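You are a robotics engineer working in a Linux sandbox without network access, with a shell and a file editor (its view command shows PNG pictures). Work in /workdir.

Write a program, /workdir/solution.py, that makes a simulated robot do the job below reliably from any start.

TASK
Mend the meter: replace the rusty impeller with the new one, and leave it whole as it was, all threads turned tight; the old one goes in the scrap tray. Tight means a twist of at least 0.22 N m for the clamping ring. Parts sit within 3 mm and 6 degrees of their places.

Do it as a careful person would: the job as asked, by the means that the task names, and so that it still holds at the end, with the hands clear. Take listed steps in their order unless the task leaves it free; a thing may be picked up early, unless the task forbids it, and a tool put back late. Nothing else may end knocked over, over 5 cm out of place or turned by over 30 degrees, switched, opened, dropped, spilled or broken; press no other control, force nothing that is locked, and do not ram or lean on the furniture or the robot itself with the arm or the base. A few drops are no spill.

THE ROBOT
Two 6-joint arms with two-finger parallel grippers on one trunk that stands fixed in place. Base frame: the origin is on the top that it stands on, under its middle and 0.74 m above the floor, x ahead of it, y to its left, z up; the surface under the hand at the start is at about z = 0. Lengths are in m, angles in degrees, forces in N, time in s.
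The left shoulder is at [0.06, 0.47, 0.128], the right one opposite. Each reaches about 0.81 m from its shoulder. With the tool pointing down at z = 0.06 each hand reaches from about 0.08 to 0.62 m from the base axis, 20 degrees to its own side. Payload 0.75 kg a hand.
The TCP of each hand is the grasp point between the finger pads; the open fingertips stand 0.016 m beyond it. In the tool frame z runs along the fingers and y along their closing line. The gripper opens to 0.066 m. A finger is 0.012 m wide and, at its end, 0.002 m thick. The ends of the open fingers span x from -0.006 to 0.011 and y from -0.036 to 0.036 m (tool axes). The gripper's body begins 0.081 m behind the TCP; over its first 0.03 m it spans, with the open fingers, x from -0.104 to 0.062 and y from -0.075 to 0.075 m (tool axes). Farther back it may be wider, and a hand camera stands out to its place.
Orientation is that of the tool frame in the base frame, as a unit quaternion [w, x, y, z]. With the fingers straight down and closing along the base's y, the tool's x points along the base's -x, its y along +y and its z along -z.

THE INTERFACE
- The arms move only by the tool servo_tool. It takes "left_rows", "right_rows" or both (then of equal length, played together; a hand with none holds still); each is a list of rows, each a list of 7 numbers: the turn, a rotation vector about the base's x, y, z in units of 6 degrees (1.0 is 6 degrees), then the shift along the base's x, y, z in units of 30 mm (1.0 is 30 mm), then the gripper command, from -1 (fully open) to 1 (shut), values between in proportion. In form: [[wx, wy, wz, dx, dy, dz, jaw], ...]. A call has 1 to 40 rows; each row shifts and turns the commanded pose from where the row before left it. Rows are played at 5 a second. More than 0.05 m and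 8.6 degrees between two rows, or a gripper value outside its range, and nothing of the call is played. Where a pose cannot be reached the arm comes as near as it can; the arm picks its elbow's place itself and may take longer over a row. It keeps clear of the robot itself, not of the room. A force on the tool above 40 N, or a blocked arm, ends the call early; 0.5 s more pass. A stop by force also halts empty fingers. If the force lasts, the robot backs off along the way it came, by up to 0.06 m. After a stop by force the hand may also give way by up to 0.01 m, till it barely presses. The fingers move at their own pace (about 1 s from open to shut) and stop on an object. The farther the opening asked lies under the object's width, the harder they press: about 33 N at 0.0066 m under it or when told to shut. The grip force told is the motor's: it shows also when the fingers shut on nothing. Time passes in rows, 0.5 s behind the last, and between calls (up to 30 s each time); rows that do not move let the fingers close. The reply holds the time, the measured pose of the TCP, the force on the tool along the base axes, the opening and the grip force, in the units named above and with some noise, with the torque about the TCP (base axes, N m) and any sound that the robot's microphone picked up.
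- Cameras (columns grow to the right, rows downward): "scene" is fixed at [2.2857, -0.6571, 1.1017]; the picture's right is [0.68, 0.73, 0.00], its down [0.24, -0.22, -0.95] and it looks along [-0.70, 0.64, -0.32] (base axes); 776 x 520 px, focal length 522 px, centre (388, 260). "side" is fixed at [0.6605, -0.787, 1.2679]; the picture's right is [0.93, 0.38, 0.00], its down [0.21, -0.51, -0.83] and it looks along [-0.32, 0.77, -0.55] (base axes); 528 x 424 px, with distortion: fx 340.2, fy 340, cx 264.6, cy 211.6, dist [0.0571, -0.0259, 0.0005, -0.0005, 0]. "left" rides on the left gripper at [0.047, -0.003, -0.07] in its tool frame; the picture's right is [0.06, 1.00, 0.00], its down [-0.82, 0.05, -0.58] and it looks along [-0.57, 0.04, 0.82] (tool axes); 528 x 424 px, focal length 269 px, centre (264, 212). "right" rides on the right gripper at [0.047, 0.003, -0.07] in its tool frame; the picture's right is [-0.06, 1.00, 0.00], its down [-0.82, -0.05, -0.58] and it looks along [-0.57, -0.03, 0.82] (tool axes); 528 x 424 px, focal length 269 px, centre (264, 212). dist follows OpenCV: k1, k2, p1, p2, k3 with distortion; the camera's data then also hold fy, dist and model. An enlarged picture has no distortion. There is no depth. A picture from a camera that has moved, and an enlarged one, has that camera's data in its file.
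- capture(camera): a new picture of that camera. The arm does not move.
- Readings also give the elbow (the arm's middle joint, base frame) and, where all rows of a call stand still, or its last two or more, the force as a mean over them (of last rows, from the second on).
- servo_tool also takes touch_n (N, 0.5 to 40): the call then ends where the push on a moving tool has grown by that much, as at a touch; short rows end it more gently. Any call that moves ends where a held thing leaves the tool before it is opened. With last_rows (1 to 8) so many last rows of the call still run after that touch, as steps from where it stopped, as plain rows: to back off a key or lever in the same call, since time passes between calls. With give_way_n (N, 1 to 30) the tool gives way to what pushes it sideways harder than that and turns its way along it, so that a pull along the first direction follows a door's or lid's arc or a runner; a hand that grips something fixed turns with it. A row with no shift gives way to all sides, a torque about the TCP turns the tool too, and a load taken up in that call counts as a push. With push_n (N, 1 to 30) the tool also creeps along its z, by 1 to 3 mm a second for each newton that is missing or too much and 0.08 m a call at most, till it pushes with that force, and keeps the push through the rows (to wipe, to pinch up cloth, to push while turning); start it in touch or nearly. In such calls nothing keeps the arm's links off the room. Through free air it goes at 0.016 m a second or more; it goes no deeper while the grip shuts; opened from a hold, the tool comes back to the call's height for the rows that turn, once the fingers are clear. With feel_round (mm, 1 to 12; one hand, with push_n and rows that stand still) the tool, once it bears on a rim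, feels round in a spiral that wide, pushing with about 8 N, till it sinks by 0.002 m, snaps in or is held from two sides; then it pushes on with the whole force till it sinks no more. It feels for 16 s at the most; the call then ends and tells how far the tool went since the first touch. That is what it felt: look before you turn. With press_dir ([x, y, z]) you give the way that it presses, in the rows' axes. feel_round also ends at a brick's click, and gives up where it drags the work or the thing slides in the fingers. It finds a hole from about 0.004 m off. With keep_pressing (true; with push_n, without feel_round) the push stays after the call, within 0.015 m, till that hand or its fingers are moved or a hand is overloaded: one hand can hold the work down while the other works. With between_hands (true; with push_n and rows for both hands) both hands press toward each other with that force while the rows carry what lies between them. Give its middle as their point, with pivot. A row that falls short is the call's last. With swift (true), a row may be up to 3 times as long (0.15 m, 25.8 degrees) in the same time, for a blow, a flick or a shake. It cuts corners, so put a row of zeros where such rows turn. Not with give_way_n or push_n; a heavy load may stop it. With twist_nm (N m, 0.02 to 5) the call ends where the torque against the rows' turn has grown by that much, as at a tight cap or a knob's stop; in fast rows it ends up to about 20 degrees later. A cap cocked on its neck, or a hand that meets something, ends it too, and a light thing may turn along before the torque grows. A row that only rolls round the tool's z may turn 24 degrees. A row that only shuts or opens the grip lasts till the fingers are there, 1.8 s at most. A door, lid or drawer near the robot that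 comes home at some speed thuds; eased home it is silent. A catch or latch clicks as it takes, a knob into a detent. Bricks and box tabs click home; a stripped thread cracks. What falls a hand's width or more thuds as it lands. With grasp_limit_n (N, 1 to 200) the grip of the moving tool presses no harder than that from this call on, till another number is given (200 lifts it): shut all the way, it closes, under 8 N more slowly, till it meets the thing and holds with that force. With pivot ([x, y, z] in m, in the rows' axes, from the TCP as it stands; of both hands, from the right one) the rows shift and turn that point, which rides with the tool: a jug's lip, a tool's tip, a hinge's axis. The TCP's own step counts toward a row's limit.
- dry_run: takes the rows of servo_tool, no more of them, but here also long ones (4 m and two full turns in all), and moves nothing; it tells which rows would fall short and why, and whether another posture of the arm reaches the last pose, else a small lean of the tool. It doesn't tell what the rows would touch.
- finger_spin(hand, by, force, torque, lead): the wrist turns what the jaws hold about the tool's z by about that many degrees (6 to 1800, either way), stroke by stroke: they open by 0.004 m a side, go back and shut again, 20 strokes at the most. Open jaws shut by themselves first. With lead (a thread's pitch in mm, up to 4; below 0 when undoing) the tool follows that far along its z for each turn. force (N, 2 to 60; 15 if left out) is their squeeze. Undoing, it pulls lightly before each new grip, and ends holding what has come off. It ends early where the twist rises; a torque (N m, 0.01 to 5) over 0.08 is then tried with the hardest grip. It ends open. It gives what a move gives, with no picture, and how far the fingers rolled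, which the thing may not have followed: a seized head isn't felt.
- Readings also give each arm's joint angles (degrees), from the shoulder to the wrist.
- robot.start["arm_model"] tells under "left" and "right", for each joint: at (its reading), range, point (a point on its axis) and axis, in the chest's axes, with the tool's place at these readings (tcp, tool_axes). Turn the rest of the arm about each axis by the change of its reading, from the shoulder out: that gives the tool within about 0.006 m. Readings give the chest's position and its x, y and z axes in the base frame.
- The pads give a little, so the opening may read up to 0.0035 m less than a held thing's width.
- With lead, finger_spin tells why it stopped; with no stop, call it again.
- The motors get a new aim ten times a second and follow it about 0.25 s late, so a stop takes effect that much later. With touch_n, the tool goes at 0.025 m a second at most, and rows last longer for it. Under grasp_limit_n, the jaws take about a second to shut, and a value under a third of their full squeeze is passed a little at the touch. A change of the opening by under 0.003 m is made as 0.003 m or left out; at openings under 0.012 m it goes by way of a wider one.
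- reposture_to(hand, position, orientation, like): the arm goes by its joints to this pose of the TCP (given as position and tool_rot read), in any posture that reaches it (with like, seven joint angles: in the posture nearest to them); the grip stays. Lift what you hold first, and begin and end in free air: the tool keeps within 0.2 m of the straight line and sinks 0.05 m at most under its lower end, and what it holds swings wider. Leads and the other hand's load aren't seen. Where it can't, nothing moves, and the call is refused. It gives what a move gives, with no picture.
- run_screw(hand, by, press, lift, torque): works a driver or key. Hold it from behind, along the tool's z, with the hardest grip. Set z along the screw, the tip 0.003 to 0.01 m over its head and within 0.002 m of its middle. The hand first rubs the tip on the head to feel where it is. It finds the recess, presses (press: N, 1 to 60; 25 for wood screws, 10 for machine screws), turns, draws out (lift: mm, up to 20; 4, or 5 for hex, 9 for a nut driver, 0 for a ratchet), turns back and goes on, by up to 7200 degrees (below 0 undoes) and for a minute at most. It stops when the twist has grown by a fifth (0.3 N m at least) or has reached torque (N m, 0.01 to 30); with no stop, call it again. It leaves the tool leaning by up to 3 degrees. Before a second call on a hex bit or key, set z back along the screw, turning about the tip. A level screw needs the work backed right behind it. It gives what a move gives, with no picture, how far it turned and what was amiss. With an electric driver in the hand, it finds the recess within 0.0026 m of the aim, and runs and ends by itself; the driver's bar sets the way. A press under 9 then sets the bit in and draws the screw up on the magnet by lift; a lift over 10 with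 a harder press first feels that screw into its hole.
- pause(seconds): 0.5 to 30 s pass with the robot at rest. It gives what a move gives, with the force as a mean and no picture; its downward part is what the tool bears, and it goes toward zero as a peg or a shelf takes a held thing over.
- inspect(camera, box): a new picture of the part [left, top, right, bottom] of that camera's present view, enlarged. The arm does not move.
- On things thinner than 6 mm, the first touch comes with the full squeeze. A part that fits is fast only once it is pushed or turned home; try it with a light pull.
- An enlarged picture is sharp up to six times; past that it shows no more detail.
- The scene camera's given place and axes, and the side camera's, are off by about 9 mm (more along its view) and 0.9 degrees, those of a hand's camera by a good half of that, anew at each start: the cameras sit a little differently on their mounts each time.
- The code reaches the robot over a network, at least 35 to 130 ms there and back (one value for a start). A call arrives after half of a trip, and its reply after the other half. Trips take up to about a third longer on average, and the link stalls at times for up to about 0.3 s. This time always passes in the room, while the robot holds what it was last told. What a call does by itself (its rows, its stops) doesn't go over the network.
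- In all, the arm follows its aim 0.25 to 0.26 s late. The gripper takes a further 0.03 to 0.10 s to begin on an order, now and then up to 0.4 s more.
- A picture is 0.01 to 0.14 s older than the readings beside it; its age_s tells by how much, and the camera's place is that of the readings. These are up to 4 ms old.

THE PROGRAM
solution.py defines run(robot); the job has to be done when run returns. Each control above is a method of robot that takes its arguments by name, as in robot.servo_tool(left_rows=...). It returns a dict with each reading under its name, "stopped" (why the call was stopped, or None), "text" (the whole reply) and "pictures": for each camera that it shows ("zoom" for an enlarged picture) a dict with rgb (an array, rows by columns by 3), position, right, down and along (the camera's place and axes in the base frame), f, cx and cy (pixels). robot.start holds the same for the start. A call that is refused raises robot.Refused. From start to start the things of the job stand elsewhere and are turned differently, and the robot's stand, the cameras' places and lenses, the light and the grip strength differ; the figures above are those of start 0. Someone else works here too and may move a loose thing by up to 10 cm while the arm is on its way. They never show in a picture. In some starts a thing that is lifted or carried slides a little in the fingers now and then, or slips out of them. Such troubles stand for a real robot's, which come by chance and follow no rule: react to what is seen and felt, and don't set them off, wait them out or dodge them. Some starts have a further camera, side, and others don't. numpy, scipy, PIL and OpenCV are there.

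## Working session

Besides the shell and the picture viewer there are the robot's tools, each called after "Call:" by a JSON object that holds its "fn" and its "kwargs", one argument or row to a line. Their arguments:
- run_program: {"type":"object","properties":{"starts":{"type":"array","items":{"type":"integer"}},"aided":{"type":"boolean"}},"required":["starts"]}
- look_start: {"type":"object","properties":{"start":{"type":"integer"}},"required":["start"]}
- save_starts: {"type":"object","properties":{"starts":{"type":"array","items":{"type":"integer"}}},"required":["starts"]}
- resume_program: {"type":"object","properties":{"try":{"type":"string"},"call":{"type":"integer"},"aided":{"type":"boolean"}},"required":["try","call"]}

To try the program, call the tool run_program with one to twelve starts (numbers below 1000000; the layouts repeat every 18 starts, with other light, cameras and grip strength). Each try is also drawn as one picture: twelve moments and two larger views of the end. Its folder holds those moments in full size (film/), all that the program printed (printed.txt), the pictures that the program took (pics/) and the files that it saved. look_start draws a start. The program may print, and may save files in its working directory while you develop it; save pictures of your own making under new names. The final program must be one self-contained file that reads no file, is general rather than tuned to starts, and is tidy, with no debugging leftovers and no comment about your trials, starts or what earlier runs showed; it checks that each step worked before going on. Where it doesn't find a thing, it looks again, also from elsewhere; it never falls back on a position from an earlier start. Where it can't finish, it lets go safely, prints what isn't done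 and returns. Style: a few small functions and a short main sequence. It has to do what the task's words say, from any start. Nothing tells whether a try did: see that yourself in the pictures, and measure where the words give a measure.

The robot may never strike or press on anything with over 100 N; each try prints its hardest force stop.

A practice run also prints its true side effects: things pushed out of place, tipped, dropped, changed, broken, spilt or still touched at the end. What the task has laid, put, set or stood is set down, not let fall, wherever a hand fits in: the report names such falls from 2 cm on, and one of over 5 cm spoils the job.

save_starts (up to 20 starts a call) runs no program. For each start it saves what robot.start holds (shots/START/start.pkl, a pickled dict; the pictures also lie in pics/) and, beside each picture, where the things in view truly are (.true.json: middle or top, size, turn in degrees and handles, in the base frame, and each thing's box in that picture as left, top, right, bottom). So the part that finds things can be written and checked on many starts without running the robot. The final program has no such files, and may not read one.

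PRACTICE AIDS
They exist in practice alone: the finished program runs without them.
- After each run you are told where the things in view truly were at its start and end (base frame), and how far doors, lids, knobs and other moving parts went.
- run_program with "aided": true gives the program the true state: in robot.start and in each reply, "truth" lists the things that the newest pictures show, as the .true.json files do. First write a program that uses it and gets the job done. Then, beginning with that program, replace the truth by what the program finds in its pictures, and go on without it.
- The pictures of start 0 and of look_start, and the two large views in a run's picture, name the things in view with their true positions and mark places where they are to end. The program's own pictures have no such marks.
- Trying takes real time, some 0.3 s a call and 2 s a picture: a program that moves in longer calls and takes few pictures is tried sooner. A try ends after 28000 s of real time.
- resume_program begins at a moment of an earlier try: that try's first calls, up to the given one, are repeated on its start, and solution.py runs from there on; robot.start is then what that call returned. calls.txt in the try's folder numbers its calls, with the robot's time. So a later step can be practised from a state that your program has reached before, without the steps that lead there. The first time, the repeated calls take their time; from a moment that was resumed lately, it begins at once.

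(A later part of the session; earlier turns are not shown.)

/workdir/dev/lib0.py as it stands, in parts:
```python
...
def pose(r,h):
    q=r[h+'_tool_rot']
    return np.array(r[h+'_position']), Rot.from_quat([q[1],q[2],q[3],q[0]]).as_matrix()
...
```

```bash
cd /workdir; cat > dev/mont.py <<'EOF'
import sys,glob,cv2,numpy as np,os
def montage(ims,out,cols=4,scale=1.0,labels=None):
    r=[]
    H=max(i.shape[0] for i in ims);W=max(i.shape[1] for i in ims)
    for k,im in enumerate(ims):
        c=np.zeros((H,W,3),np.uint8); c[:im.shape[0],:im.shape[1]]=im
        c=cv2.resize(c,None,fx=scale,fy=scale,interpolation=cv2.INTER_AREA if scale<=1 else cv2.INTER_CUBIC)
        if labels: cv2.putText(c,str(labels[k]),(5,c.shape[0]-8),0,0.5,(0,255,255),1)
        r.append(c)
    while len(r)%cols: r.append(r[0]*0)
    cv2.imwrite(out,np.vstack([np.hstack(r[i:i+cols]) for i in range(0,len(r),cols)]))
if __name__=='__main__':
    out,cols,scale=sys.argv[1],int(sys.argv[2]),float(sys.argv[3]); fs=sys.argv[4:]
    montage([cv2.imread(f) for f in fs],out,cols,scale,[os.path.basename(f)[:-4] for f in fs])
EOF
d=$(ls -d runs/* | tail -1); cat $d/log.txt | cut -c1-200; python3 dev/mont.py my/m.png 5 0.6 $(ls $d/pics/*_right.png | tail -25)
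```

```text
jaw t 4.7 p [ 0.2615 -0.1209  0.2898] err [-0.5  0.1  0.2] [-0.   0.2  0.1] F [-1.3, -2.6, -1.7] M [0.08, -0.1, -0.01] w 0.066 0.0 None
jaw t 7.1 p [ 0.2621 -0.1209  0.2897] err [0.1 0.1 0.1] [-0.1 -0.1 -0.1] F [0.1, -1.0, 0.3] M [-0.06, 0.14, 0.02] w 0.05 0.0 None
jaw t 9.4 p [ 0.2615 -0.1212  0.2898] err [-0.5 -0.2  0.2] [-0.1  0.1 -0. ] F [-2.3, -3.6, -3.2] M [0.03, -0.1, 0.0] w 0.033 0.0 None
jaw t 12.2 p [ 0.2623 -0.1213  0.2899] err [ 0.3 -0.3  0.3] [-0.1 -0.1  0. ] F [0.1, -1.2, 1.2] M [-0.06, 0.1, 0.08] w 0.016 0.2 None
jaw t 14.5 p [ 0.2627 -0.1204  0.289 ] err [ 0.7  0.6 -0.6] [ 0.1 -0.2 -0.1] F [3.0, 5.4, 2.9] M [-0.02, -0.06, -0.02] w 0.0 26.2 None
jaw t 17.7 p [ 0.2617 -0.1209  0.2889] err [-0.3  0.1 -0.7] [-0.1  0.2 -0. ] F [-1.6, -3.8, -3.4] M [0.07, -0.11, -0.01] w 0.066 0.0 None
((-0.08, -0.04, 0.24), 0) t 19.3 p [ 0.1654 -0.0436  0.2399] err [ 0.4 -3.6 -0.1] [-0.3 -0.2  0.3] F [-2.7, -9.5, -3.5] M [-0.15, 0.04, 0.12] w 0.066 0.0 None
((-0.04, 0, 0.19), 0) t 20.5 p [ 0.2023 -0.0037  0.1869] err [-2.7 -3.7 -3.1] [-0.6 -0.3 -0.1] F [-4.0, -14.1, -4.6] M [-0.11, 0.05, -0.09] w 0.066 0.0 None
((-0.02, 0, 0.14), 0) t 21.5 p [ 0.2224 -0.0014  0.1447] err [-2.6 -1.4  4.7] [ 0.5 -0.6 -0.1] F [0.5, 3.2, 3.9] M [-0.1, 0.04, -0.1] w 0.066 0.1 None
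((0, 0, 0.135), 0) t 22.3 p [ 0.2428 -0.0056  0.1328] err [-2.2 -5.6 -2.2] [-0.6 -0.2 -0.2] F [-5.5, -12.4, -3.5] M [-0.11, 0.04, -0.08] w 0.066 0.0 None
((0, 0, 0.135), 45) t 24.5 p [ 0.2407 -0.0035  0.1338] err [-4.3 -3.5 -1.2] [-0.3  0.7 -0.2] F [-6.4, -13.0, -3.2] M [0.08, -0.03, -0.13] w 0.066 0.0 None
((0, 0, 0.135), 90) t 26.7 p [ 0.2416 -0.0029  0.1326] err [-3.4 -2.9 -2.4] [-0.6  1.5 -0.3] F [-3.1, -6.6, -1.5] M [-0.08, 0.1, -0.08] w 0.066 0.0 None
((0, -0.08, 0.16), 90) t 27.9 p [ 0.2416 -0.0776  0.1557] err [-3.4  2.4 -4.3] [-0.8  1.6 -0.2] F [5.7, 10.8, 1.5] M [-0.03, 0.05, -0.1] w 0.066 0.0 None
((0, 0, 0.135), 135) t 30.1 p [ 0.2451 -0.0062  0.1326] err [ 0.1 -6.2 -2.4] [-1.7  1.7 -0.7] F [-5.7, -15.2, -3.9] M [0.14, -0.02, -0.14] w 0.066 0.2 None
((0, 0, 0.135), 180) t 32.3 p [ 0.2459 -0.0053  0.1332] err [ 0.9 -5.3 -1.8] [-2.5  1.3 -0.7] F [-3.2, -10.3, -1.7] M [-0.02, 0.08, -0.12] w 0.066 0.1 None
((0.04, 0, 0.17), 180) t 33.3 p [ 0.2825 -0.0026  0.1667] err [-2.5 -2.6 -3.3] [-2.4  1.3 -0.2] F [-7.3, -17.1, -5.2] M [0.13, 0.03, -0.12] w 0.066 0.1 None
((0, 0, 0.135), 90) t 37.0 p [ 0.2459 -0.0023  0.127 ] err [ 0.9 -2.3 -8. ] [-1.4  1.9  0.2] F [3.9, 7.5, -0.6] M [0.16, -0.01, 0.13] w 0.066 0.1 None
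((0, 0, 0.135), 0) t 40.5 p [ 0.2455 -0.0022  0.1256] err [ 0.5 -2.2 -9.4] [-0.9  0.1  0.5] F [4.8, 11.1, -0.3] M [0.13, 0.0, 0.13] w 0.066 0.1 None
((0, 0, 0.135), -45) t 42.7 p [ 0.2451 -0.005   0.1262] err [ 0.1 -5.  -8.8] [-1.8 -0.4  0.4] F [0.9, -0.2, -2.9] M [0.14, 0.0, 0.09] w 0.066 0.1 None
((0, 0, 0.135), -90) t 45.0 p [ 0.245  -0.0047  0.1339] err [ 0.  -4.7 -1.1] [-2.1 -0.6  0.5] F [-1.1, -3.2, 0.5] M [-0.07, 0.09, 0.13] w 0.066 0.1 None
((0, 0, 0.135), 0) t 48.6 p [ 0.2417 -0.0019  0.1257] err [-3.3 -1.9 -9.3] [-0.8  0.1 -0.1] F [0.9, 3.1, -2.7] M [0.1, -0.08, -0.11] w 0.066 0.0 None
((0, 0, 0.18), 0) t 50.5 p [ 0.2425 -0.0007  0.1795] err [-2.5 -0.7 -0.5] [-0.3 -0.3 -0.3] F [-10.8, -17.4, -4.9] M [0.1, -0.11, 0.01] w 0.066 0.0 None
((0, -0.05, 0.16), 0) t 51.4 p [ 0.2425 -0.0483  0.1553] err [-2.5  1.7 -4.7] [-0.4  0.6 -0.4] F [7.3, 12.7, 2.9] M [-0.01, 0.1, -0.1] w 0.066 0.1 None
((-0.07, -0.05, 0.13), 30) t 53.4 p [ 0.1732 -0.0514  0.126 ] err [-1.8 -1.4 -4. ] [-0.6  0.5 -0.5] F [3.8, 11.8, 1.4] M [-0.13, 0.04, -0.17] w 0.066 0.1 None
((-0.07, -0.12, 0.1), 60) t 55.0 p [ 0.1711 -0.1213  0.0995] err [-3.9 -1.3 -0.5] [-0.4  1.   0. ] F [1.6, 9.7, 0.9] M [-0.1, 0.1, -0.13] w 0.066 0.0 None
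((0, -0.17, 0.1), 90) t 56.6 p [ 0.2429 -0.1713  0.0999] err [-2.1 -1.3 -0.1] [-0.4  1.7 -0.2] F [5.5, 8.4, -0.4] M [0.13, -0.1, -0.08] w 0.066 0.0 None
((0.08, -0.12, 0.1), 130) t 58.5 p [ 0.3169 -0.1249  0.1001] err [-8.1 -4.9  0.1] [-1.4  2.2 -0.3] F [-7.1, -8.2, -1.8] M [0.14, -0.05, -0.14] w 0.066 0.0 None
((0.1, -0.05, 0.12), 160) t 60.1 p [ 0.3435 -0.0564  0.1175] err [-1.5 -6.4 -2.5] [-2.   1.9 -0.9] F [-8.0, -12.6, -2.8] M [0.04, -0.04, -0.13] w 0.066 0.1 None
```

View /workdir/my/m.png

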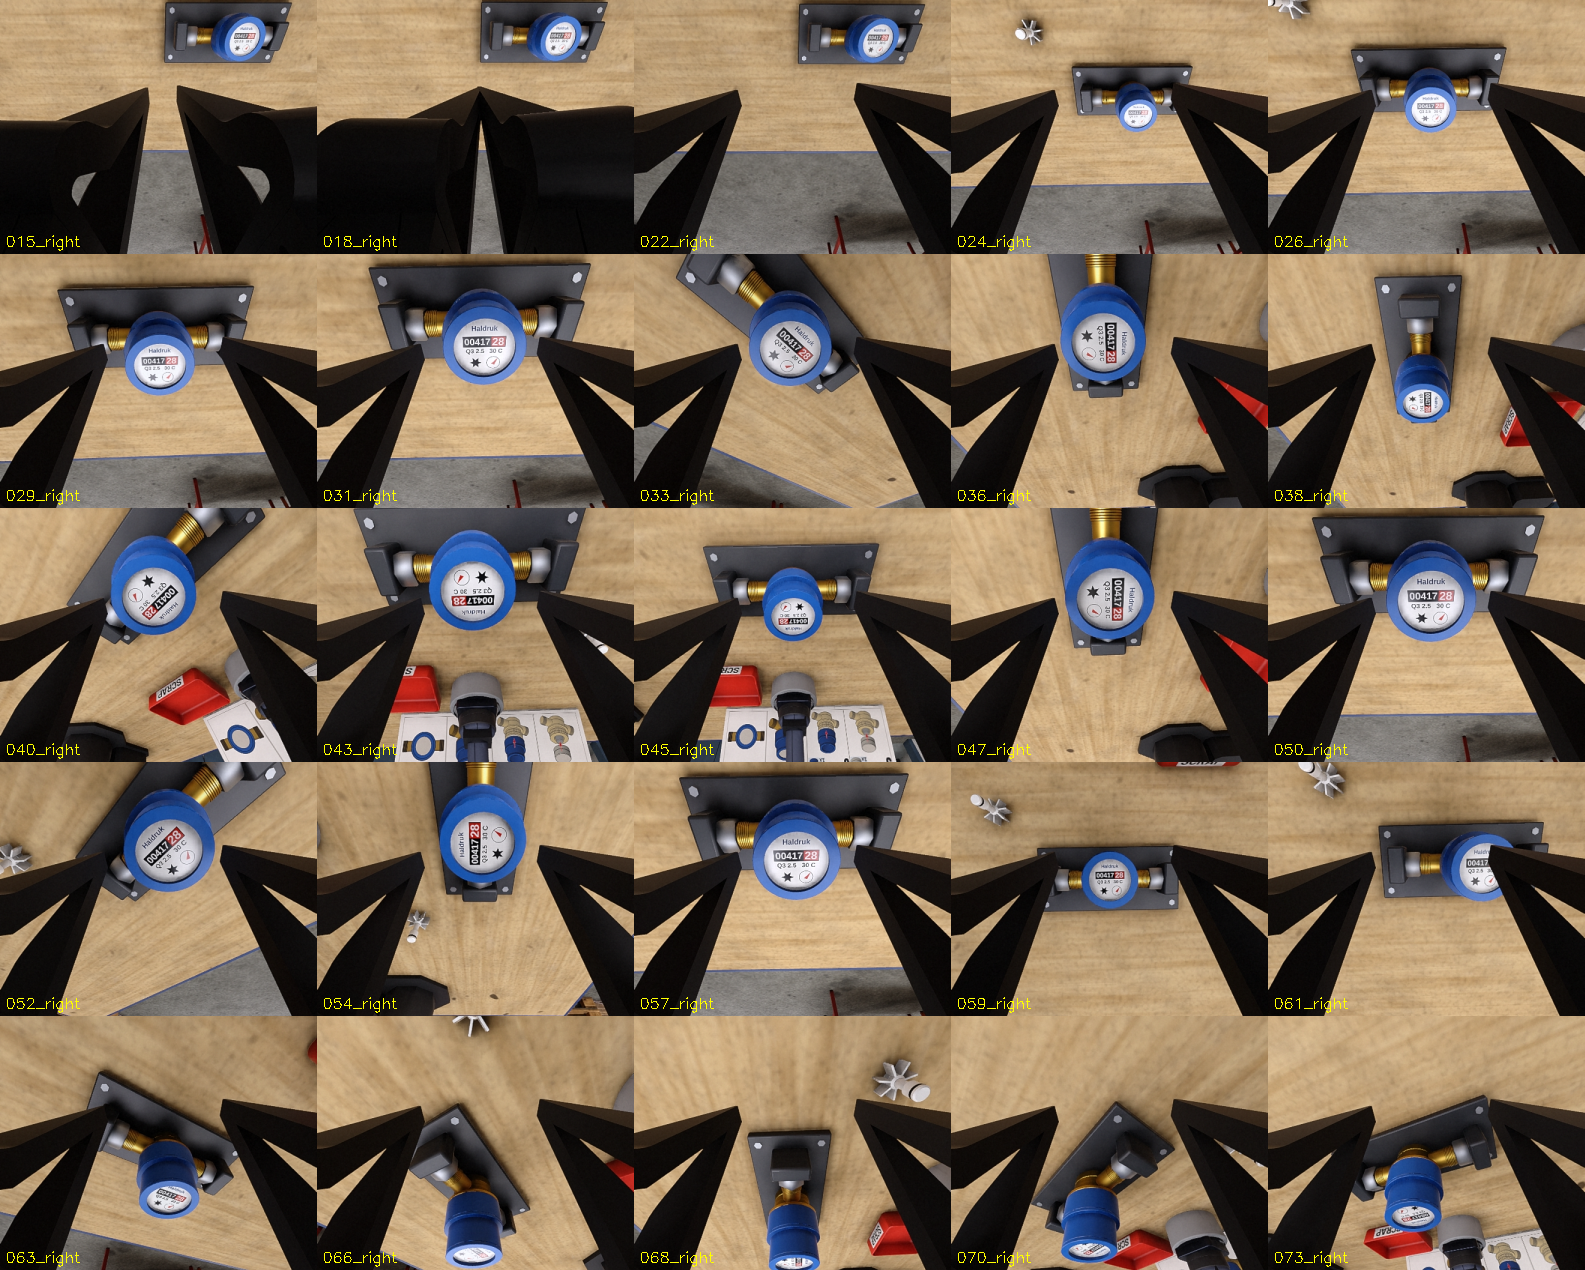

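```bash
cd /workdir; d=runs/004_start0/pics; python3 dev/mont.py my/m.png 2 1.5 $d/031_right.png $d/063_right.png $d/070_right.png $d/059_right.png
```

```text
(no output)
```

View /workdir/my/m.png

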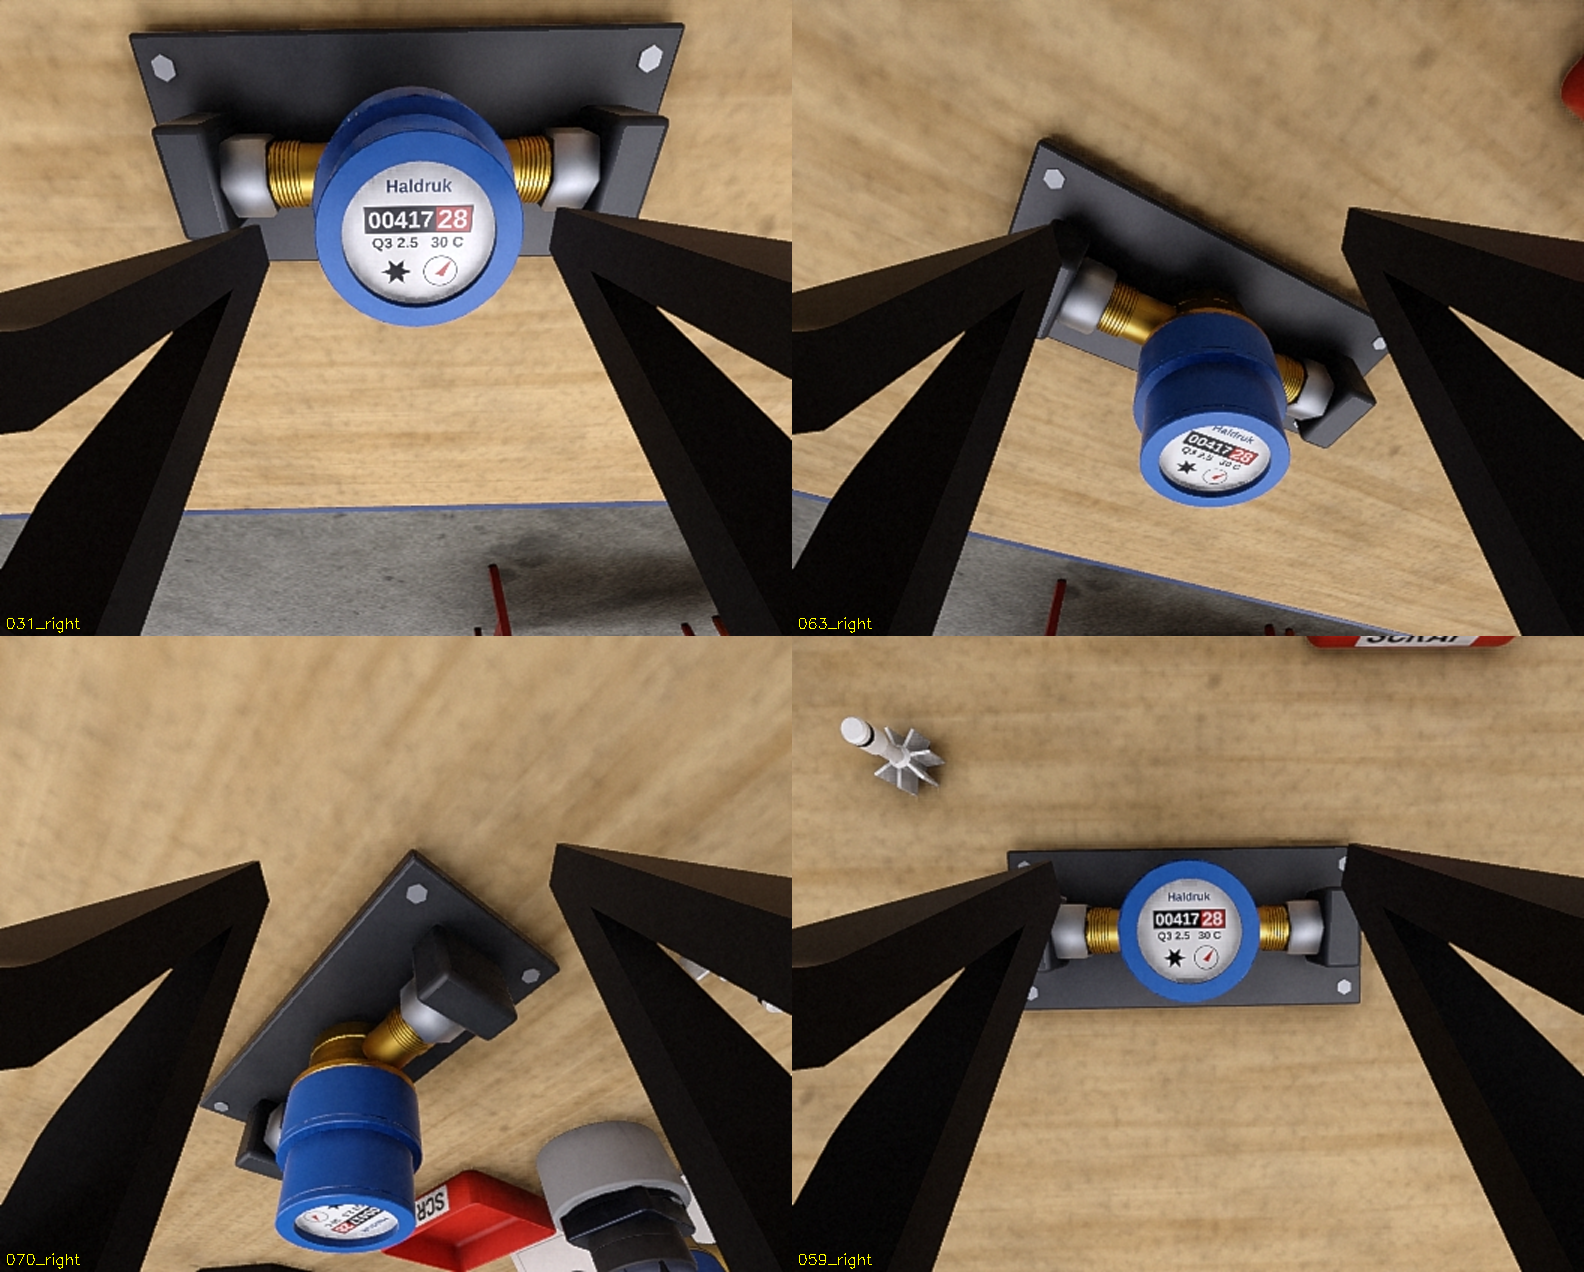

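```bash
cd /workdir; cat > dev/sfm.py <<'EOF'
import sys; sys.path.insert(0,'/workdir/dev')
from lib0 import *
import cv2
from scipy.optimize import least_squares
from scipy.sparse import lil_matrix
def cam(pic): 
    R=np.array([pic['right'],pic['down'],pic['along']]).T
    return np.array(pic['position']), Rot.from_matrix(R).as_matrix()
def proj(P,c,R,pic):
    X=(P-c)@R
    return X[...,:2]/X[...,2:]*pic['f']+[pic['cx'],pic['cy']]
def pics(run,h=None):
    log=pickle.load(open(f'/workdir/runs/{run}/log.pkl','rb'))
    out=[]
    for i,e in enumerate(log):
        if e['name']=='capture' and (h is None or e['kw']['camera']==h):
            p=dict(e['r']['pictures'][e['kw']['camera']]); p['last']=e['last']; p['extra']=e['extra']; p['i']=i; p['h']=e['kw']['camera']; p['truth']=e['r'].get('truth')
            out.append(p)
    return out,log
EOF
cat > /tmp/a.py <<'EOF'
import sys; sys.path.insert(0,'/workdir/dev')
from sfm import *
from mont import montage
P,log=pics('004_start0')
print(P[8]['truth'])
def model(g):
    a,b,h,bx,by=g
    segs=[]
    c=[(-b,-a),(b,-a),(b,a),(-b,a)]
    for i in range(4): segs.append(np.linspace([*c[i],h],[*c[(i+1)%4],h],20))
    t=np.linspace(0,2*np.pi,40)
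    for sx in(-1,1):
        for sy in (-1,1): segs.append(np.c_[sx*by+.004*np.cos(t),sy*bx+.004*np.sin(t),0*t+h+.002])
    for r,z in((.029,.104),(.0325,.05)): segs.append(np.c_[r*np.cos(t),r*np.sin(t),0*t+z])
    return [s+[.245,0,0] for s in segs]
ims=[]
for p in P[5:17]:
    im=p['rgb'][:,:,::-1].copy(); c,R=cam(p)
    for s in model((.1,.045,.01,.09,.035)):
        cv2.polylines(im,[(proj(s,c,R,p)*16).astype(np.int32)],False,(0,255,0),1,cv2.LINE_AA,4)
    ims.append(im)
montage(ims,'my/m.png',4,0.75)
EOF
python3 /tmp/a.py
```

```text
[{'name': 'new impeller', 'centre': [0.141, -0.167, 0.025], 'size': [0.035, 0.036, 0.05], 'yaw': 99.0, 'tilt': 0, 'foot_top_z': [0.0, 0.05]}, {'name': 'meter register', 'centre': [0.245, 0.0, 0.087], 'size': [0.048, 0.048, 0.026], 'yaw': 90.0, 'tilt': 0, 'foot_top_z': [0.074, 0.1]}, {'name': 'meter hood', 'centre': [0.245, 0.0, 0.077], 'size': [0.065, 0.065, 0.054], 'yaw': 90.0, 'tilt': 0, 'foot_top_z': [0.05, 0.104]}, {'name': 'scrap', 'top': [0.02, 0.14, 0.004], 'size': [0.124, 0.104], 'yaw': 90.0}, {'name': 'scrap tray', 'centre': [0.02, 0.14, 0.015], 'size': [0.13, 0.11, 0.03], 'yaw': 90.0, 'tilt': 0, 'foot_top_z': [0.0, 0.03]}, {'name': 'water meter leaflet', 'centre': [-0.184, -0.03, 0.133], 'size': [0.42, 0.193, 0.265], 'yaw': 90.0, 'tilt': 0, 'foot_top_z': [0.0, 0.265]}]
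```

View /workdir/my/m.png

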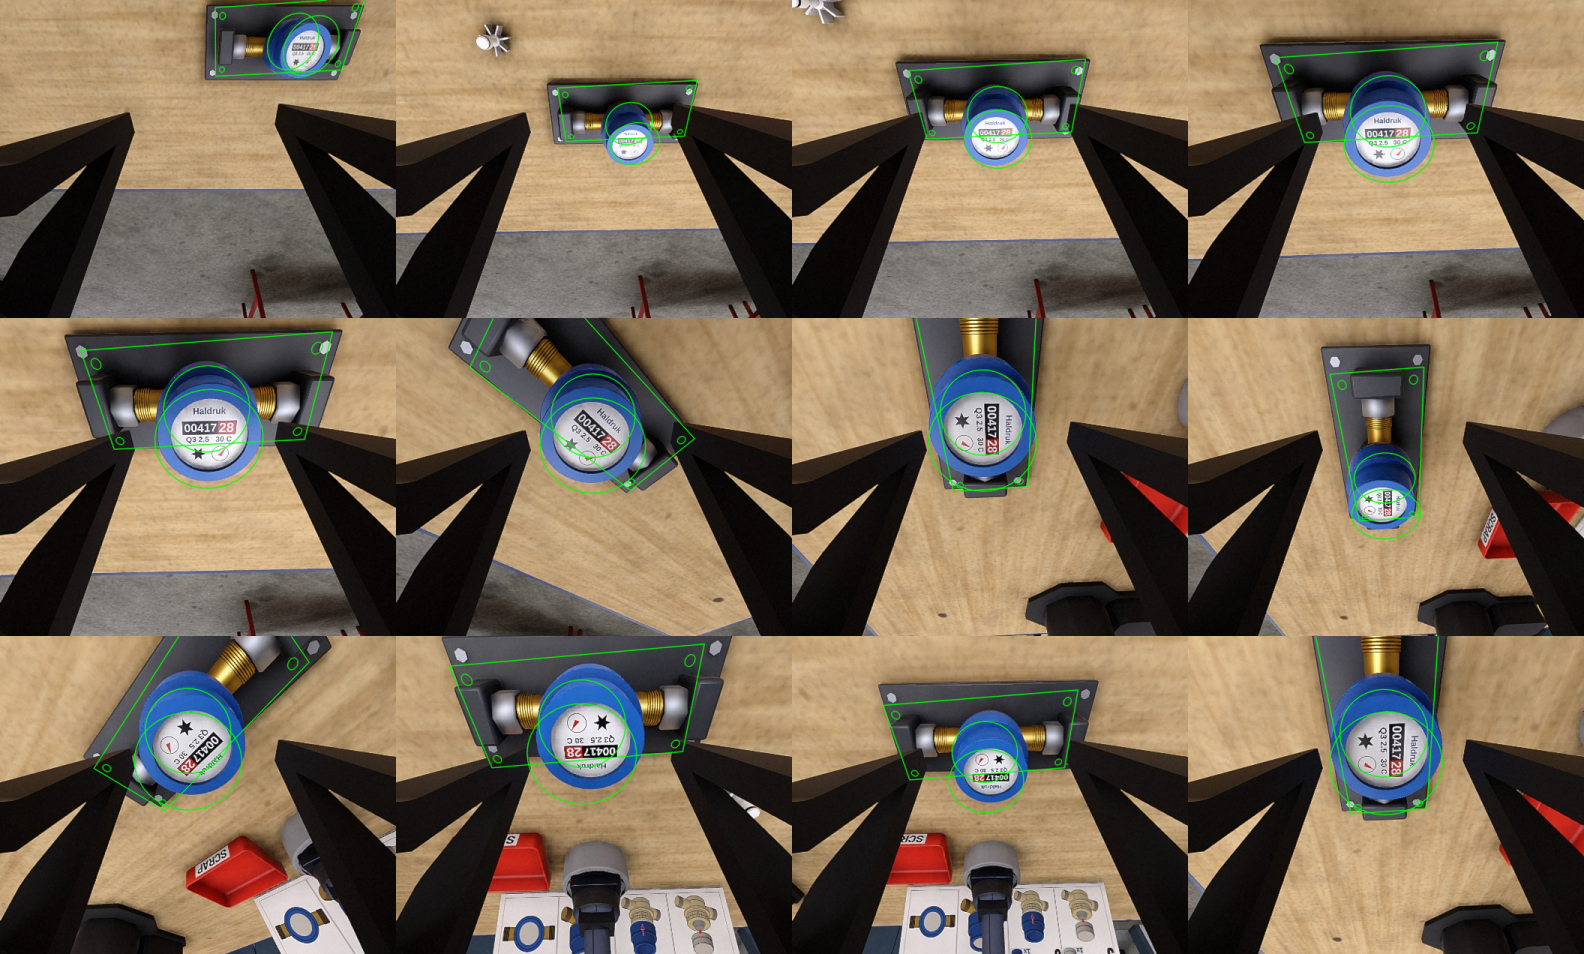

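```bash
cd /workdir; cat >> dev/sfm.py <<'EOF'
def back(uv,c,R,pic,z):
    d=np.c_[(uv-[pic['cx'],pic['cy']])/pic['f'],np.ones(len(uv))]@R.T
    return c+d*((z-c[2])/d[:,2])[:,None]
def rect(pic,c,R,z,x0,y0,n,res,img=None):
    g=np.mgrid[0:n,0:n].astype(np.float32)
    P=np.stack([x0+g[1]*res,y0+g[0]*res,0*g[0]+z],-1)
    uv=proj(P,c,R,pic).astype(np.float32); uv[((P-c)@R)[...,2]<0.01]=-100
    return cv2.remap(pic['rgb'] if img is None else img,uv[...,0],uv[...,1],cv2.INTER_CUBIC),uv
def woodmask(rgb):
    hsv=cv2.cvtColor(cv2.GaussianBlur(rgb,(0,0),1.5),cv2.COLOR_RGB2HSV)
    m=((hsv[...,0]>10)&(hsv[...,0]<25)&(hsv[...,1]>60)&(hsv[...,1]<150)&(hsv[...,2]>110)).astype(np.uint8)
    return cv2.erode(cv2.morphologyEx(m,cv2.MORPH_OPEN,np.ones((15,15))),np.ones((9,9)))
EOF
cat > /tmp/ba.py <<'EOF'
import sys; sys.path.insert(0,'/workdir/dev')
from sfm import *
from mont import montage
P,log=pics('004_start0')
P=P[5:]
sift=cv2.SIFT_create(4000,3,0.02)
feats=[]
for p in P:
    c,R=cam(p); fs=[]
    for z,x0,y0,n,res in((0,-0.05,-0.35,900,0.0008),(0.1,0.2,-0.045,450,0.0002)):
        im,uv=rect(p,c,R,z,x0,y0,n,res)
        g=cv2.cvtColor(im,cv2.COLOR_RGB2GRAY).astype(np.float32)
        if z==0:
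            m=cv2.remap(woodmask(p['rgb']),uv[...,0],uv[...,1],cv2.INTER_NEAREST)
            mf=m.astype(np.float32)
            lo=cv2.GaussianBlur(g*mf,(0,0),8)/(cv2.GaussianBlur(mf,(0,0),8)+1e-3)
            g=np.clip(128+(g-lo)*8*mf,0,255); m=cv2.erode(m,np.ones((9,9)))
        else:
            w=((im.min(2)>120)&(im.max(2).astype(int)-im.min(2)<35)).astype(np.uint8)
            nl,lab,st,_=cv2.connectedComponentsWithStats(w); k=1+np.argmax(st[1:,4]); m=np.zeros_like(w)
            cv2.fillConvexPoly(m,cv2.convexHull(np.argwhere(lab==k)[:,::-1].astype(np.int32)),1); m=cv2.erode(m,np.ones((25,25)))
        kp,de=sift.detectAndCompute(g.astype(np.uint8),m)
        xy=np.array([k.pt for k in kp]).reshape(-1,2)-0.25
        W=np.c_[x0+xy[:,0]*res,y0+xy[:,1]*res,np.full(len(xy),z)]
        fs.append((W,proj(W,c,R,p),de))
    feats.append(fs)
bf=cv2.BFMatcher()
M=[]
for i in range(len(P)):
    for j in range(i):
        for k,z in enumerate((0,0.1)):
            a,b=feats[i][k],feats[j][k]
            if len(a[0])<8 or len(b[0])<8: continue
            mm=[(x.queryIdx,x.trainIdx) for x,y in bf.knnMatch(a[2],b[2],k=2) if x.distance<0.8*y.distance]
            mm=np.array([x for x in mm if np.linalg.norm(a[0][x[0]]-b[0][x[1]])<0.05])
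            if len(mm)<12: continue
            H,inl=cv2.findHomography(a[1][mm[:,0]],b[1][mm[:,1]],cv2.RANSAC,1.0)
            if inl is None or inl.sum()<12: continue
            mm=mm[inl[:,0]>0]; mm=mm[np.random.permutation(len(mm))[:40]]
            M.append((i,j,z,a[1][mm[:,0]],b[1][mm[:,1]]))
print(len(M),sum(len(m[3]) for m in M),[sum(1 for m in M if i in m[:2] and m[2]==0) for i in range(len(P))],[sum(1 for m in M if i in m[:2] and m[2]>0) for i in range(len(P))])
C0=[cam(p) for p in P]
def poses(x): return [(c+x[6*i:6*i+3],rv(x[6*i+3:6*i+6])@R) for i,(c,R) in enumerate(C0)]
def res(x):
    C=poses(x); r=[]
    for i,j,z,a,b in M:
        r.append((proj(back(a,*C[i],P[i],z),*C[j],P[j])-b).ravel())
    r.append(x*np.tile([5,5,5,1,1,1],len(P)))
    return np.concatenate(r)
S=lil_matrix((len(res(np.zeros(6*len(P)))),6*len(P))); k=0
for i,j,z,a,b in M:
    S[k:k+a.size,6*i:6*i+6]=1;S[k:k+a.size,6*j:6*j+6]=1;k+=a.size
for i in range(6*len(P)): S[k+i,i]=1
x=np.zeros(6*len(P))
from scipy.optimize._numdiff import approx_derivative
for it in range(12):
    r=res(x); J=approx_derivative(res,x,method='2-point',abs_step=1e-6,sparsity=S).toarray()
    w=1/np.sqrt(1+(r/(5 if it<3 else 0.6))**2); w[k:]=1
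    x-=np.linalg.lstsq(J*w[:,None],r*w,rcond=None)[0]
print(np.median(abs(res(x))))
pickle.dump(poses(x),open('/tmp/poses4.pkl','wb'))
ims=[]
for i,(p,(c,R)) in enumerate(zip(P,poses(x))):
    print(i,np.round(x[6*i:6*i+3]*1000,1),np.round(np.degrees(x[6*i+3:6*i+6]),2),p['last']['right_joint angles'])
    ims.append(rect(p,c,R,0.012,0.245-0.125,-0.125,500,0.0005)[0][:,:,::-1])
montage([ims[i] for i in (0,1,2,3,7,10,16,17)],'my/m.png',4,0.8)
EOF
time python3 /tmp/ba.py
```

```text
470 17265 [22, 22, 22, 22, 22, 22, 22, 22, 22, 22, 22, 22, 22, 22, 22, 22, 22, 22, 22, 22, 22, 22, 22] [21, 21, 21, 21, 20, 19, 19, 21, 20, 21, 21, 20, 19, 19, 19, 20, 21, 19, 21, 12, 2, 16, 21]
0.17830057687628198
0 [-0.3 -4.8 -0.7] [1.61 1.   0.52] [59.9, 11.6, 0.0, 63.2, 0.2, 106.6, 59.4]
1 [ 3.8 -1.1  1.2] [1.44 1.45 0.49] [76.3, 16.6, 0.0, 65.5, -0.2, 98.1, 75.8]
2 [ 4.9 -2.8  1.8] [1.46 1.38 0.37] [73.2, 27.1, 0.0, 59.3, -0.4, 94.1, 73.2]
3 [ 5.  -3.3  1.9] [1.44 1.26 0.26] [71.1, 28.4, 0.0, 65.3, -0.4, 85.8, 71.1]
4 [ 4.7 -4.1  1.4] [1.5  1.26 0.22] [68.7, 30.1, 0.0, 64.7, -0.4, 85.7, 68.8]
5 [5.  1.5 0.4] [1.27 1.08 0.18] [68.6, 30.5, 0.0, 64.0, 0.6, 86.2, 23.7]
6 [ 1.   5.5 -0.1] [1.16 0.81 0.19] [68.3, 31.2, 0.0, 63.0, 1.1, 87.2, -21.5]
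7 [-2.4  5.9 -1. ] [1.21 0.69 0.14] [64.7, 16.1, 0.0, 82.3, 1.1, 83.0, -25.3]
8 [-4.4  5.2 -0.3] [1.35 0.55 0.16] [67.9, 31.6, 0.0, 62.3, 0.9, 88.4, -66.5]
9 [-8.5  1.6  0.5] [1.67 0.47 0.2 ] [68.2, 32.3, 0.0, 60.9, 0.1, 89.6, -111.3]
10 [-8.5 -0.1  0.1] [1.7  0.36 0.39] [64.5, 37.3, 0.0, 45.8, 0.0, 99.6, -115.3]
11 [ 1.2  5.6 -0.3] [1.23 0.81 0.28] [67.9, 32.5, 0.0, 61.8, 1.2, 87.8, -22.4]
12 [ 5.1 -4.1  1.7] [1.54 1.29 0.28] [68.4, 31.5, 0.0, 63.7, -0.2, 85.6, 68.0]
13 [ 1.  -7.9  2.3] [1.87 1.2  0.26] [68.7, 31.4, 0.0, 63.9, -1.0, 86.3, 113.2]
14 [-4.6 -8.   2.1] [1.96 0.93 0.26] [68.8, 31.4, 0.0, 62.3, -1.3, 87.9, 158.4]
15 [ 5.2 -3.7  1.8] [1.59 1.19 0.15] [68.9, 31.2, 0.0, 64.2, -0.2, 85.4, 69.0]
16 [ 5.  -6.8 -1.7] [ 3.1   1.03 -0.38] [59.1, 44.4, 0.0, 35.5, 27.5, 113.9, 67.6]
17 [ 2.9 -5.1 -1. ] [ 2.7   1.07 -0.19] [59.1, 28.0, 0.0, 66.3, 17.6, 96.6, 59.9]
18 [3.5 3.2 0.9] [1.25 1.33 0.06] [74.6, 17.1, 0.0, 86.7, 0.5, 77.0, 44.9]
19 [-1.4  7.6 -0. ] [ 1.1   0.98 -0.11] [71.9, 6.6, 0.0, 107.0, 0.8, 67.1, 11.6]
20 [-6.9  7.  -1.4] [ 1.17  0.38 -0.11] [57.9, 4.2, 0.0, 110.1, 1.2, 67.1, -32.5]
21 [-10.3   3.3  -1.2] [ 1.34  0.11 -0.05] [52.9, 18.9, 0.0, 89.2, 0.8, 74.3, -77.1]
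22 [-10.2  -0.4  -0.4] [1.58 0.1  0.19] [55.4, 32.7, 0.0, 63.2, 0.3, 86.7, -103.7]
real	0m41.410s
user	1m1.672s
sys	0m1.051s
```

View /workdir/my/m.png

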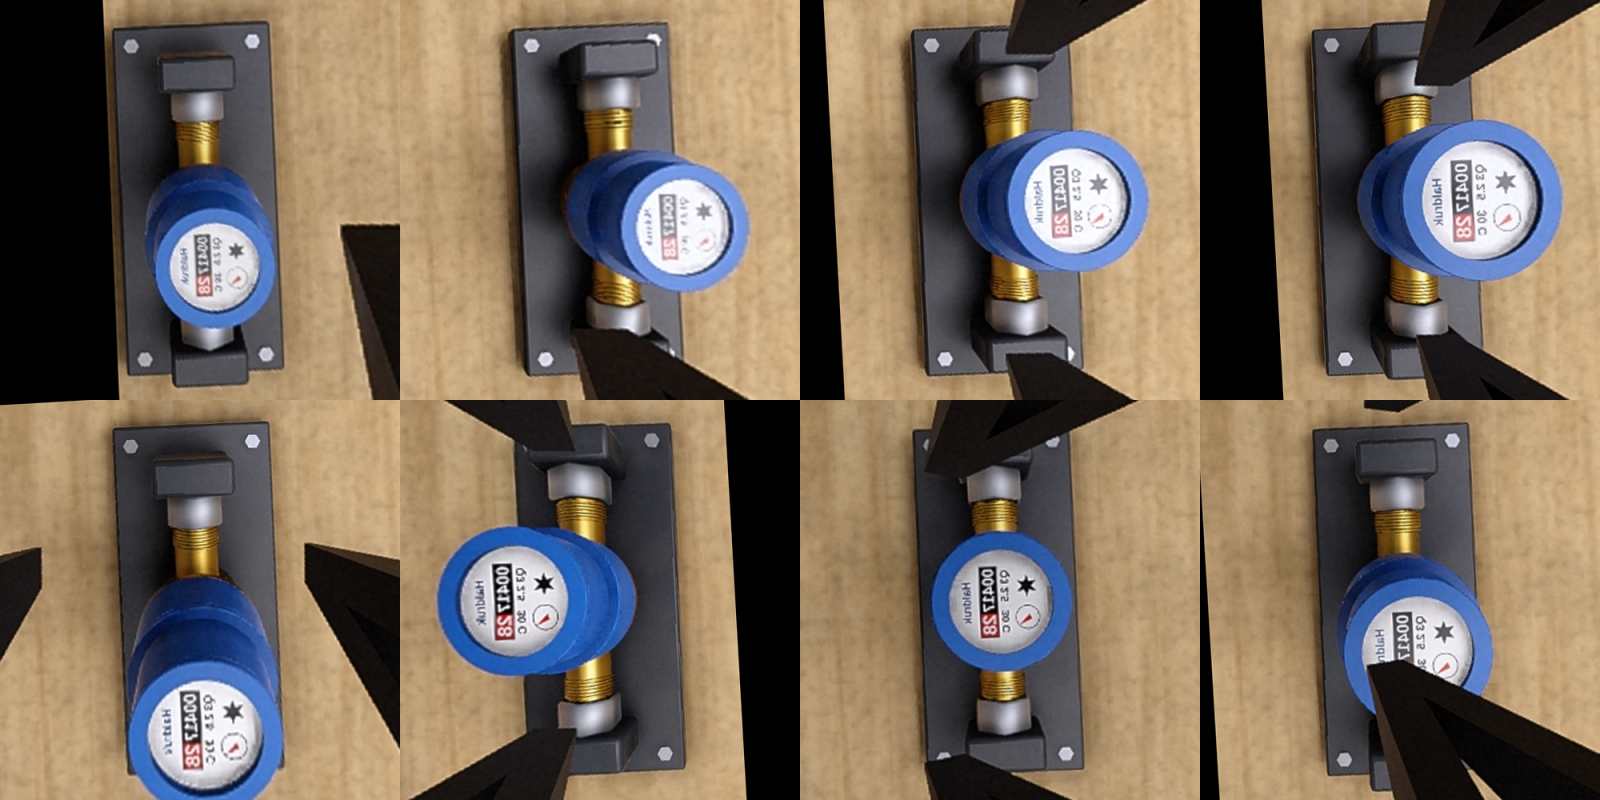

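```bash
cd /workdir; cat > /tmp/b.py <<'EOF'
import sys; sys.path.insert(0,'/workdir/dev')
from sfm import *
from mont import montage
P,log=pics('004_start0')
P=P[5:]
C=pickle.load(open('/tmp/poses4.pkl','rb'))
# bolts
guess=[(0.245-0.125+u/0.8*0.0005,-0.125+v/0.8*0.0005) for u,v in((131,46),(252,41),(145,359),(266,354))]
def tri(obs):
    A=np.zeros((3,3));b=np.zeros(3)
    for i,uv in obs:
        c,R=C[i];p=P[i]; d=R@np.r_[(uv-[p['cx'],p['cy']])/p['f'],1]; d/=np.linalg.norm(d)
        Q=np.eye(3)-np.outer(d,d);A+=Q;b+=Q@c
    return np.linalg.solve(A,b)
B=[]
for gx,gy in guess:
    obs=[]
    for i,(p,(c,R)) in enumerate(zip(P,C)):
        im,uv=rect(p,c,R,0.013,gx-0.0075,gy-0.0075,60,0.00025)
        if uv.min()<0: continue
        g=im.mean(2); th=(g.max()+np.median(g))/2; m=g>th
        if m[0].any() or m[-1].any() or m[:,0].any() or m[:,-1].any() or not 600<m.sum()<1300 or np.percentile(g,3)<25: continue
        y,x=np.argwhere(m).mean(0)
        obs.append((i,proj(np.array([gx-0.0075+x*0.00025,gy-0.0075+y*0.00025,0.013]),c,R,p)))
    X=tri(obs); print(len(obs),X,np.round([np.linalg.norm(proj(X,*C[i],P[i])-uv) for i,uv in obs],1)); B.append(X)
B=np.array(B); cen=B.mean(0); d=B[2]+B[3]-B[0]-B[1]; yaw=np.degrees(np.arctan2(d[1],d[0])); print(cen,yaw,np.linalg.norm(B[2]-B[0]),np.linalg.norm(B[3]-B[1]),np.linalg.norm(B[1]-B[0]),np.linalg.norm(B[3]-B[2]))
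G=Rz(90-yaw); C=[(G@(c-[cen[0],cen[1],0])+[0.245,0,0],G@R) for c,R in C]
pickle.dump(C,open('/tmp/poses4b.pkl','wb'))
am=log[0]['r']['arm_model']['right']
def fk(q,am):
    R=np.eye(3);t=np.zeros(3);ax=[];pts=[]
    for j in range(7):
        a=np.array(am['axis'][j]);p=np.array(am['point'][j])+[0,0,0.128]
        if j==2: continue
        ax.append(R@a);pts.append(R@p+t)
        Q=rv(a/np.linalg.norm(a)*np.radians(q[j]-am['at'][j]))
        t=R@(p-Q@p)+t;R=R@Q
    return R@(np.array(am['tcp'])+[0,0,0.128])+t,R@Rot.from_matrix(np.array(am['tool_axes']).T).as_matrix(),np.array(ax),np.array(pts)
for p,(c,R) in zip(P,C):
    q=p['last']['right_joint angles'];t,Rt,ax,pts=fk(q,am); t2,R2=pose(p['last'],'right'); c0,R0=cam(p)
    print(np.round((t-t2)*1000,1),np.round(np.degrees(lg(Rt@R2.T)),2),'camintool',np.round(R2.T@(c0-t2)*1000,1),'err',np.round((c-c0)*1000,1),np.round(np.degrees(lg(R@R0.T)),2))
EOF
python3 /tmp/b.py
```

```text
14 [ 0.2018 -0.0964  0.0135] [0.  0.1 0.1 0.1 0.1 0.1 0.  0.1 0.1 0.1 0.1 0.1 0.1 0. ]
10 [ 0.2773 -0.0996  0.0133] [0.1 0.1 0.  0.1 0.2 0.1 0.1 0.1 0.2 0.2]
12 [0.2102 0.0984 0.0138] [0.3 0.1 0.1 0.  0.1 0.1 0.7 0.3 0.1 0.1 0.  0.2]
7 [0.2859 0.0951 0.0138] [0.1 0.  0.1 0.3 0.  0.2 0.1]
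[ 0.2438 -0.0006  0.0136] 87.50864327049042 0.19493774064219394 0.19481671327102792 0.07560205392164751 0.07570018380571909
[ 0.   0.1 -0. ] [ 0.03 -0.09  0.06] camintool [ 47.8   2.9 -70.4] err [ 6.2 -5.3 -0.7] [1.59 1.04 3.01]
[-0.7  0.1  0.1] [0.1  0.04 0.09] camintool [ 47.8   3.3 -70.1] err [ 6.9 -5.8  1.2] [1.41 1.48 2.98]
[-0.1 -0.2  0.2] [-0.02  0.06  0.05] camintool [ 47.3   3.2 -70.3] err [ 6.3 -5.9  1.8] [1.43 1.41 2.86]
[-0.3  0.3 -0.2] [-0.12 -0.01  0.1 ] camintool [ 47.6   3.6 -70.1] err [ 6.3 -5.5  1.9] [1.41 1.29 2.75]
[-0.1  0.1  0.1] [-0.04 -0.01  0.12] camintool [ 47.5   3.3 -70.6] err [ 6.2 -5.4  1.4] [1.48 1.29 2.71]
[-0.1 -0.  -0.8] [-0.1   0.04  0.04] camintool [ 47.1   3.2 -70.4] err [7.6 0.7 0.4] [1.25 1.11 2.67]
[-0.1 -0.5 -0.4] [-0.21  0.07  0.02] camintool [ 46.9   2.9 -70.5] err [ 4.1  6.1 -0.1] [1.14 0.84 2.68]
[-0.3  0.1  0.6] [ 0.05 -0.04 -0.03] camintool [ 47.    3.3 -70.8] err [ 3.8  6.4 -1. ] [1.19 0.71 2.63]
[-0.3 -0.1 -0.2] [-0.11  0.04  0.01] camintool [ 46.4   2.6 -70.4] err [-1.7  7.1 -0.3] [1.34 0.58 2.65]
[-0.5  0.   0.3] [-0.05 -0.1   0.14] camintool [ 46.7   2.3 -70.4] err [-7.2  4.   0.5] [1.66 0.51 2.7 ]
[ 0.2 -0.3  0.4] [-0.04 -0.06 -0.01] camintool [ 47.1   2.7 -70.6] err [-7.3  3.9  0.1] [1.69 0.4  2.88]
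[-0.5  0.2 -0. ] [-0.07  0.04  0.03] camintool [ 47.    3.1 -70.4] err [ 4.2  6.4 -0.3] [1.21 0.83 2.77]
[0.5 0.  0.2] [ 0.1  -0.05 -0.08] camintool [ 47.7   3.3 -70.4] err [ 6.4 -5.3  1.7] [1.51 1.33 2.77]
[-0.1 -0.3 -0.5] [-0.12  0.01  0.1 ] camintool [ 47.9   2.7 -70.4] err [ 1.1 -8.6  2.3] [1.85 1.24 2.75]
[ 0.3 -0.   0.2] [ 0.1   0.02 -0.06] camintool [ 47.5   2.4 -70.5] err [-5.  -7.5  2.1] [1.94 0.97 2.75]
[-0.2  0.2  0.1] [-0.02 -0.06 -0.01] camintool [ 47.7   3.  -70.3] err [ 6.4 -5.   1.8] [1.57 1.22 2.64]
[0.2 0.1 0.1] [-0.04 -0.1   0.07] camintool [ 47.8   3.5 -70. ] err [ 6.3 -6.4 -1.7] [3.08 1.1  2.11]
[-0.  -0.1  0.3] [-0.04  0.01 -0.01] camintool [ 47.4   3.2 -69.9] err [ 6.3 -5.2 -1. ] [2.68 1.13 2.3 ]
[ 0.4 -0.1 -0. ] [-0.    0.09 -0.  ] camintool [ 47.3   3.2 -70.3] err [ 7.7 -0.9  0.9] [1.22 1.36 2.55]
[ 0.2  0.1 -0.1] [ 0.02 -0.06 -0.06] camintool [ 47.2   3.3 -70. ] err [ 6.5  4.  -0. ] [1.08 1.01 2.38]
[-0.3 -0.2 -0.1] [-0.15 -0.03  0.04] camintool [ 46.8   3.3 -70.3] err [ 3.4  7.4 -1.4] [1.16 0.4  2.38]
[ 0.4 -0.3 -0.3] [-0.03 -0.08  0.04] camintool [ 46.8   2.7 -70.5] err [-2.3  8.1 -1.2] [1.34 0.14 2.44]
[ 0.3 -0.2  0.4] [ 0.02 -0.12 -0.1 ] camintool [ 46.8   2.4 -70.3] err [-5.9  6.1 -0.4] [1.58 0.13 2.68]
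```

```bash
cd /workdir; cat > /tmp/a.py <<'EOF'
import sys; sys.path.insert(0,'/workdir/dev')
from sfm import *
from mont import montage
P,log=pics('004_start0')
ims=[(255*(p['rgb'][:,:,::-1]/255.)**0.5).astype(np.uint8) for p in [P[20+1],P[1],P[2],P[4]]]
for im in ims:
    for u in range(0,528,50): cv2.line(im,(u,0),(u,6),(0,0,255)); cv2.putText(im,str(u),(u,16),0,0.3,(0,0,255))
    for v in range(0,424,50): cv2.line(im,(0,v),(6,v),(0,0,255)); cv2.putText(im,str(v),(8,v),0,0.3,(0,0,255))
montage(ims,'my/m.png',2,1.5)
EOF
python3 /tmp/a.py
```

```text
(no output)
```

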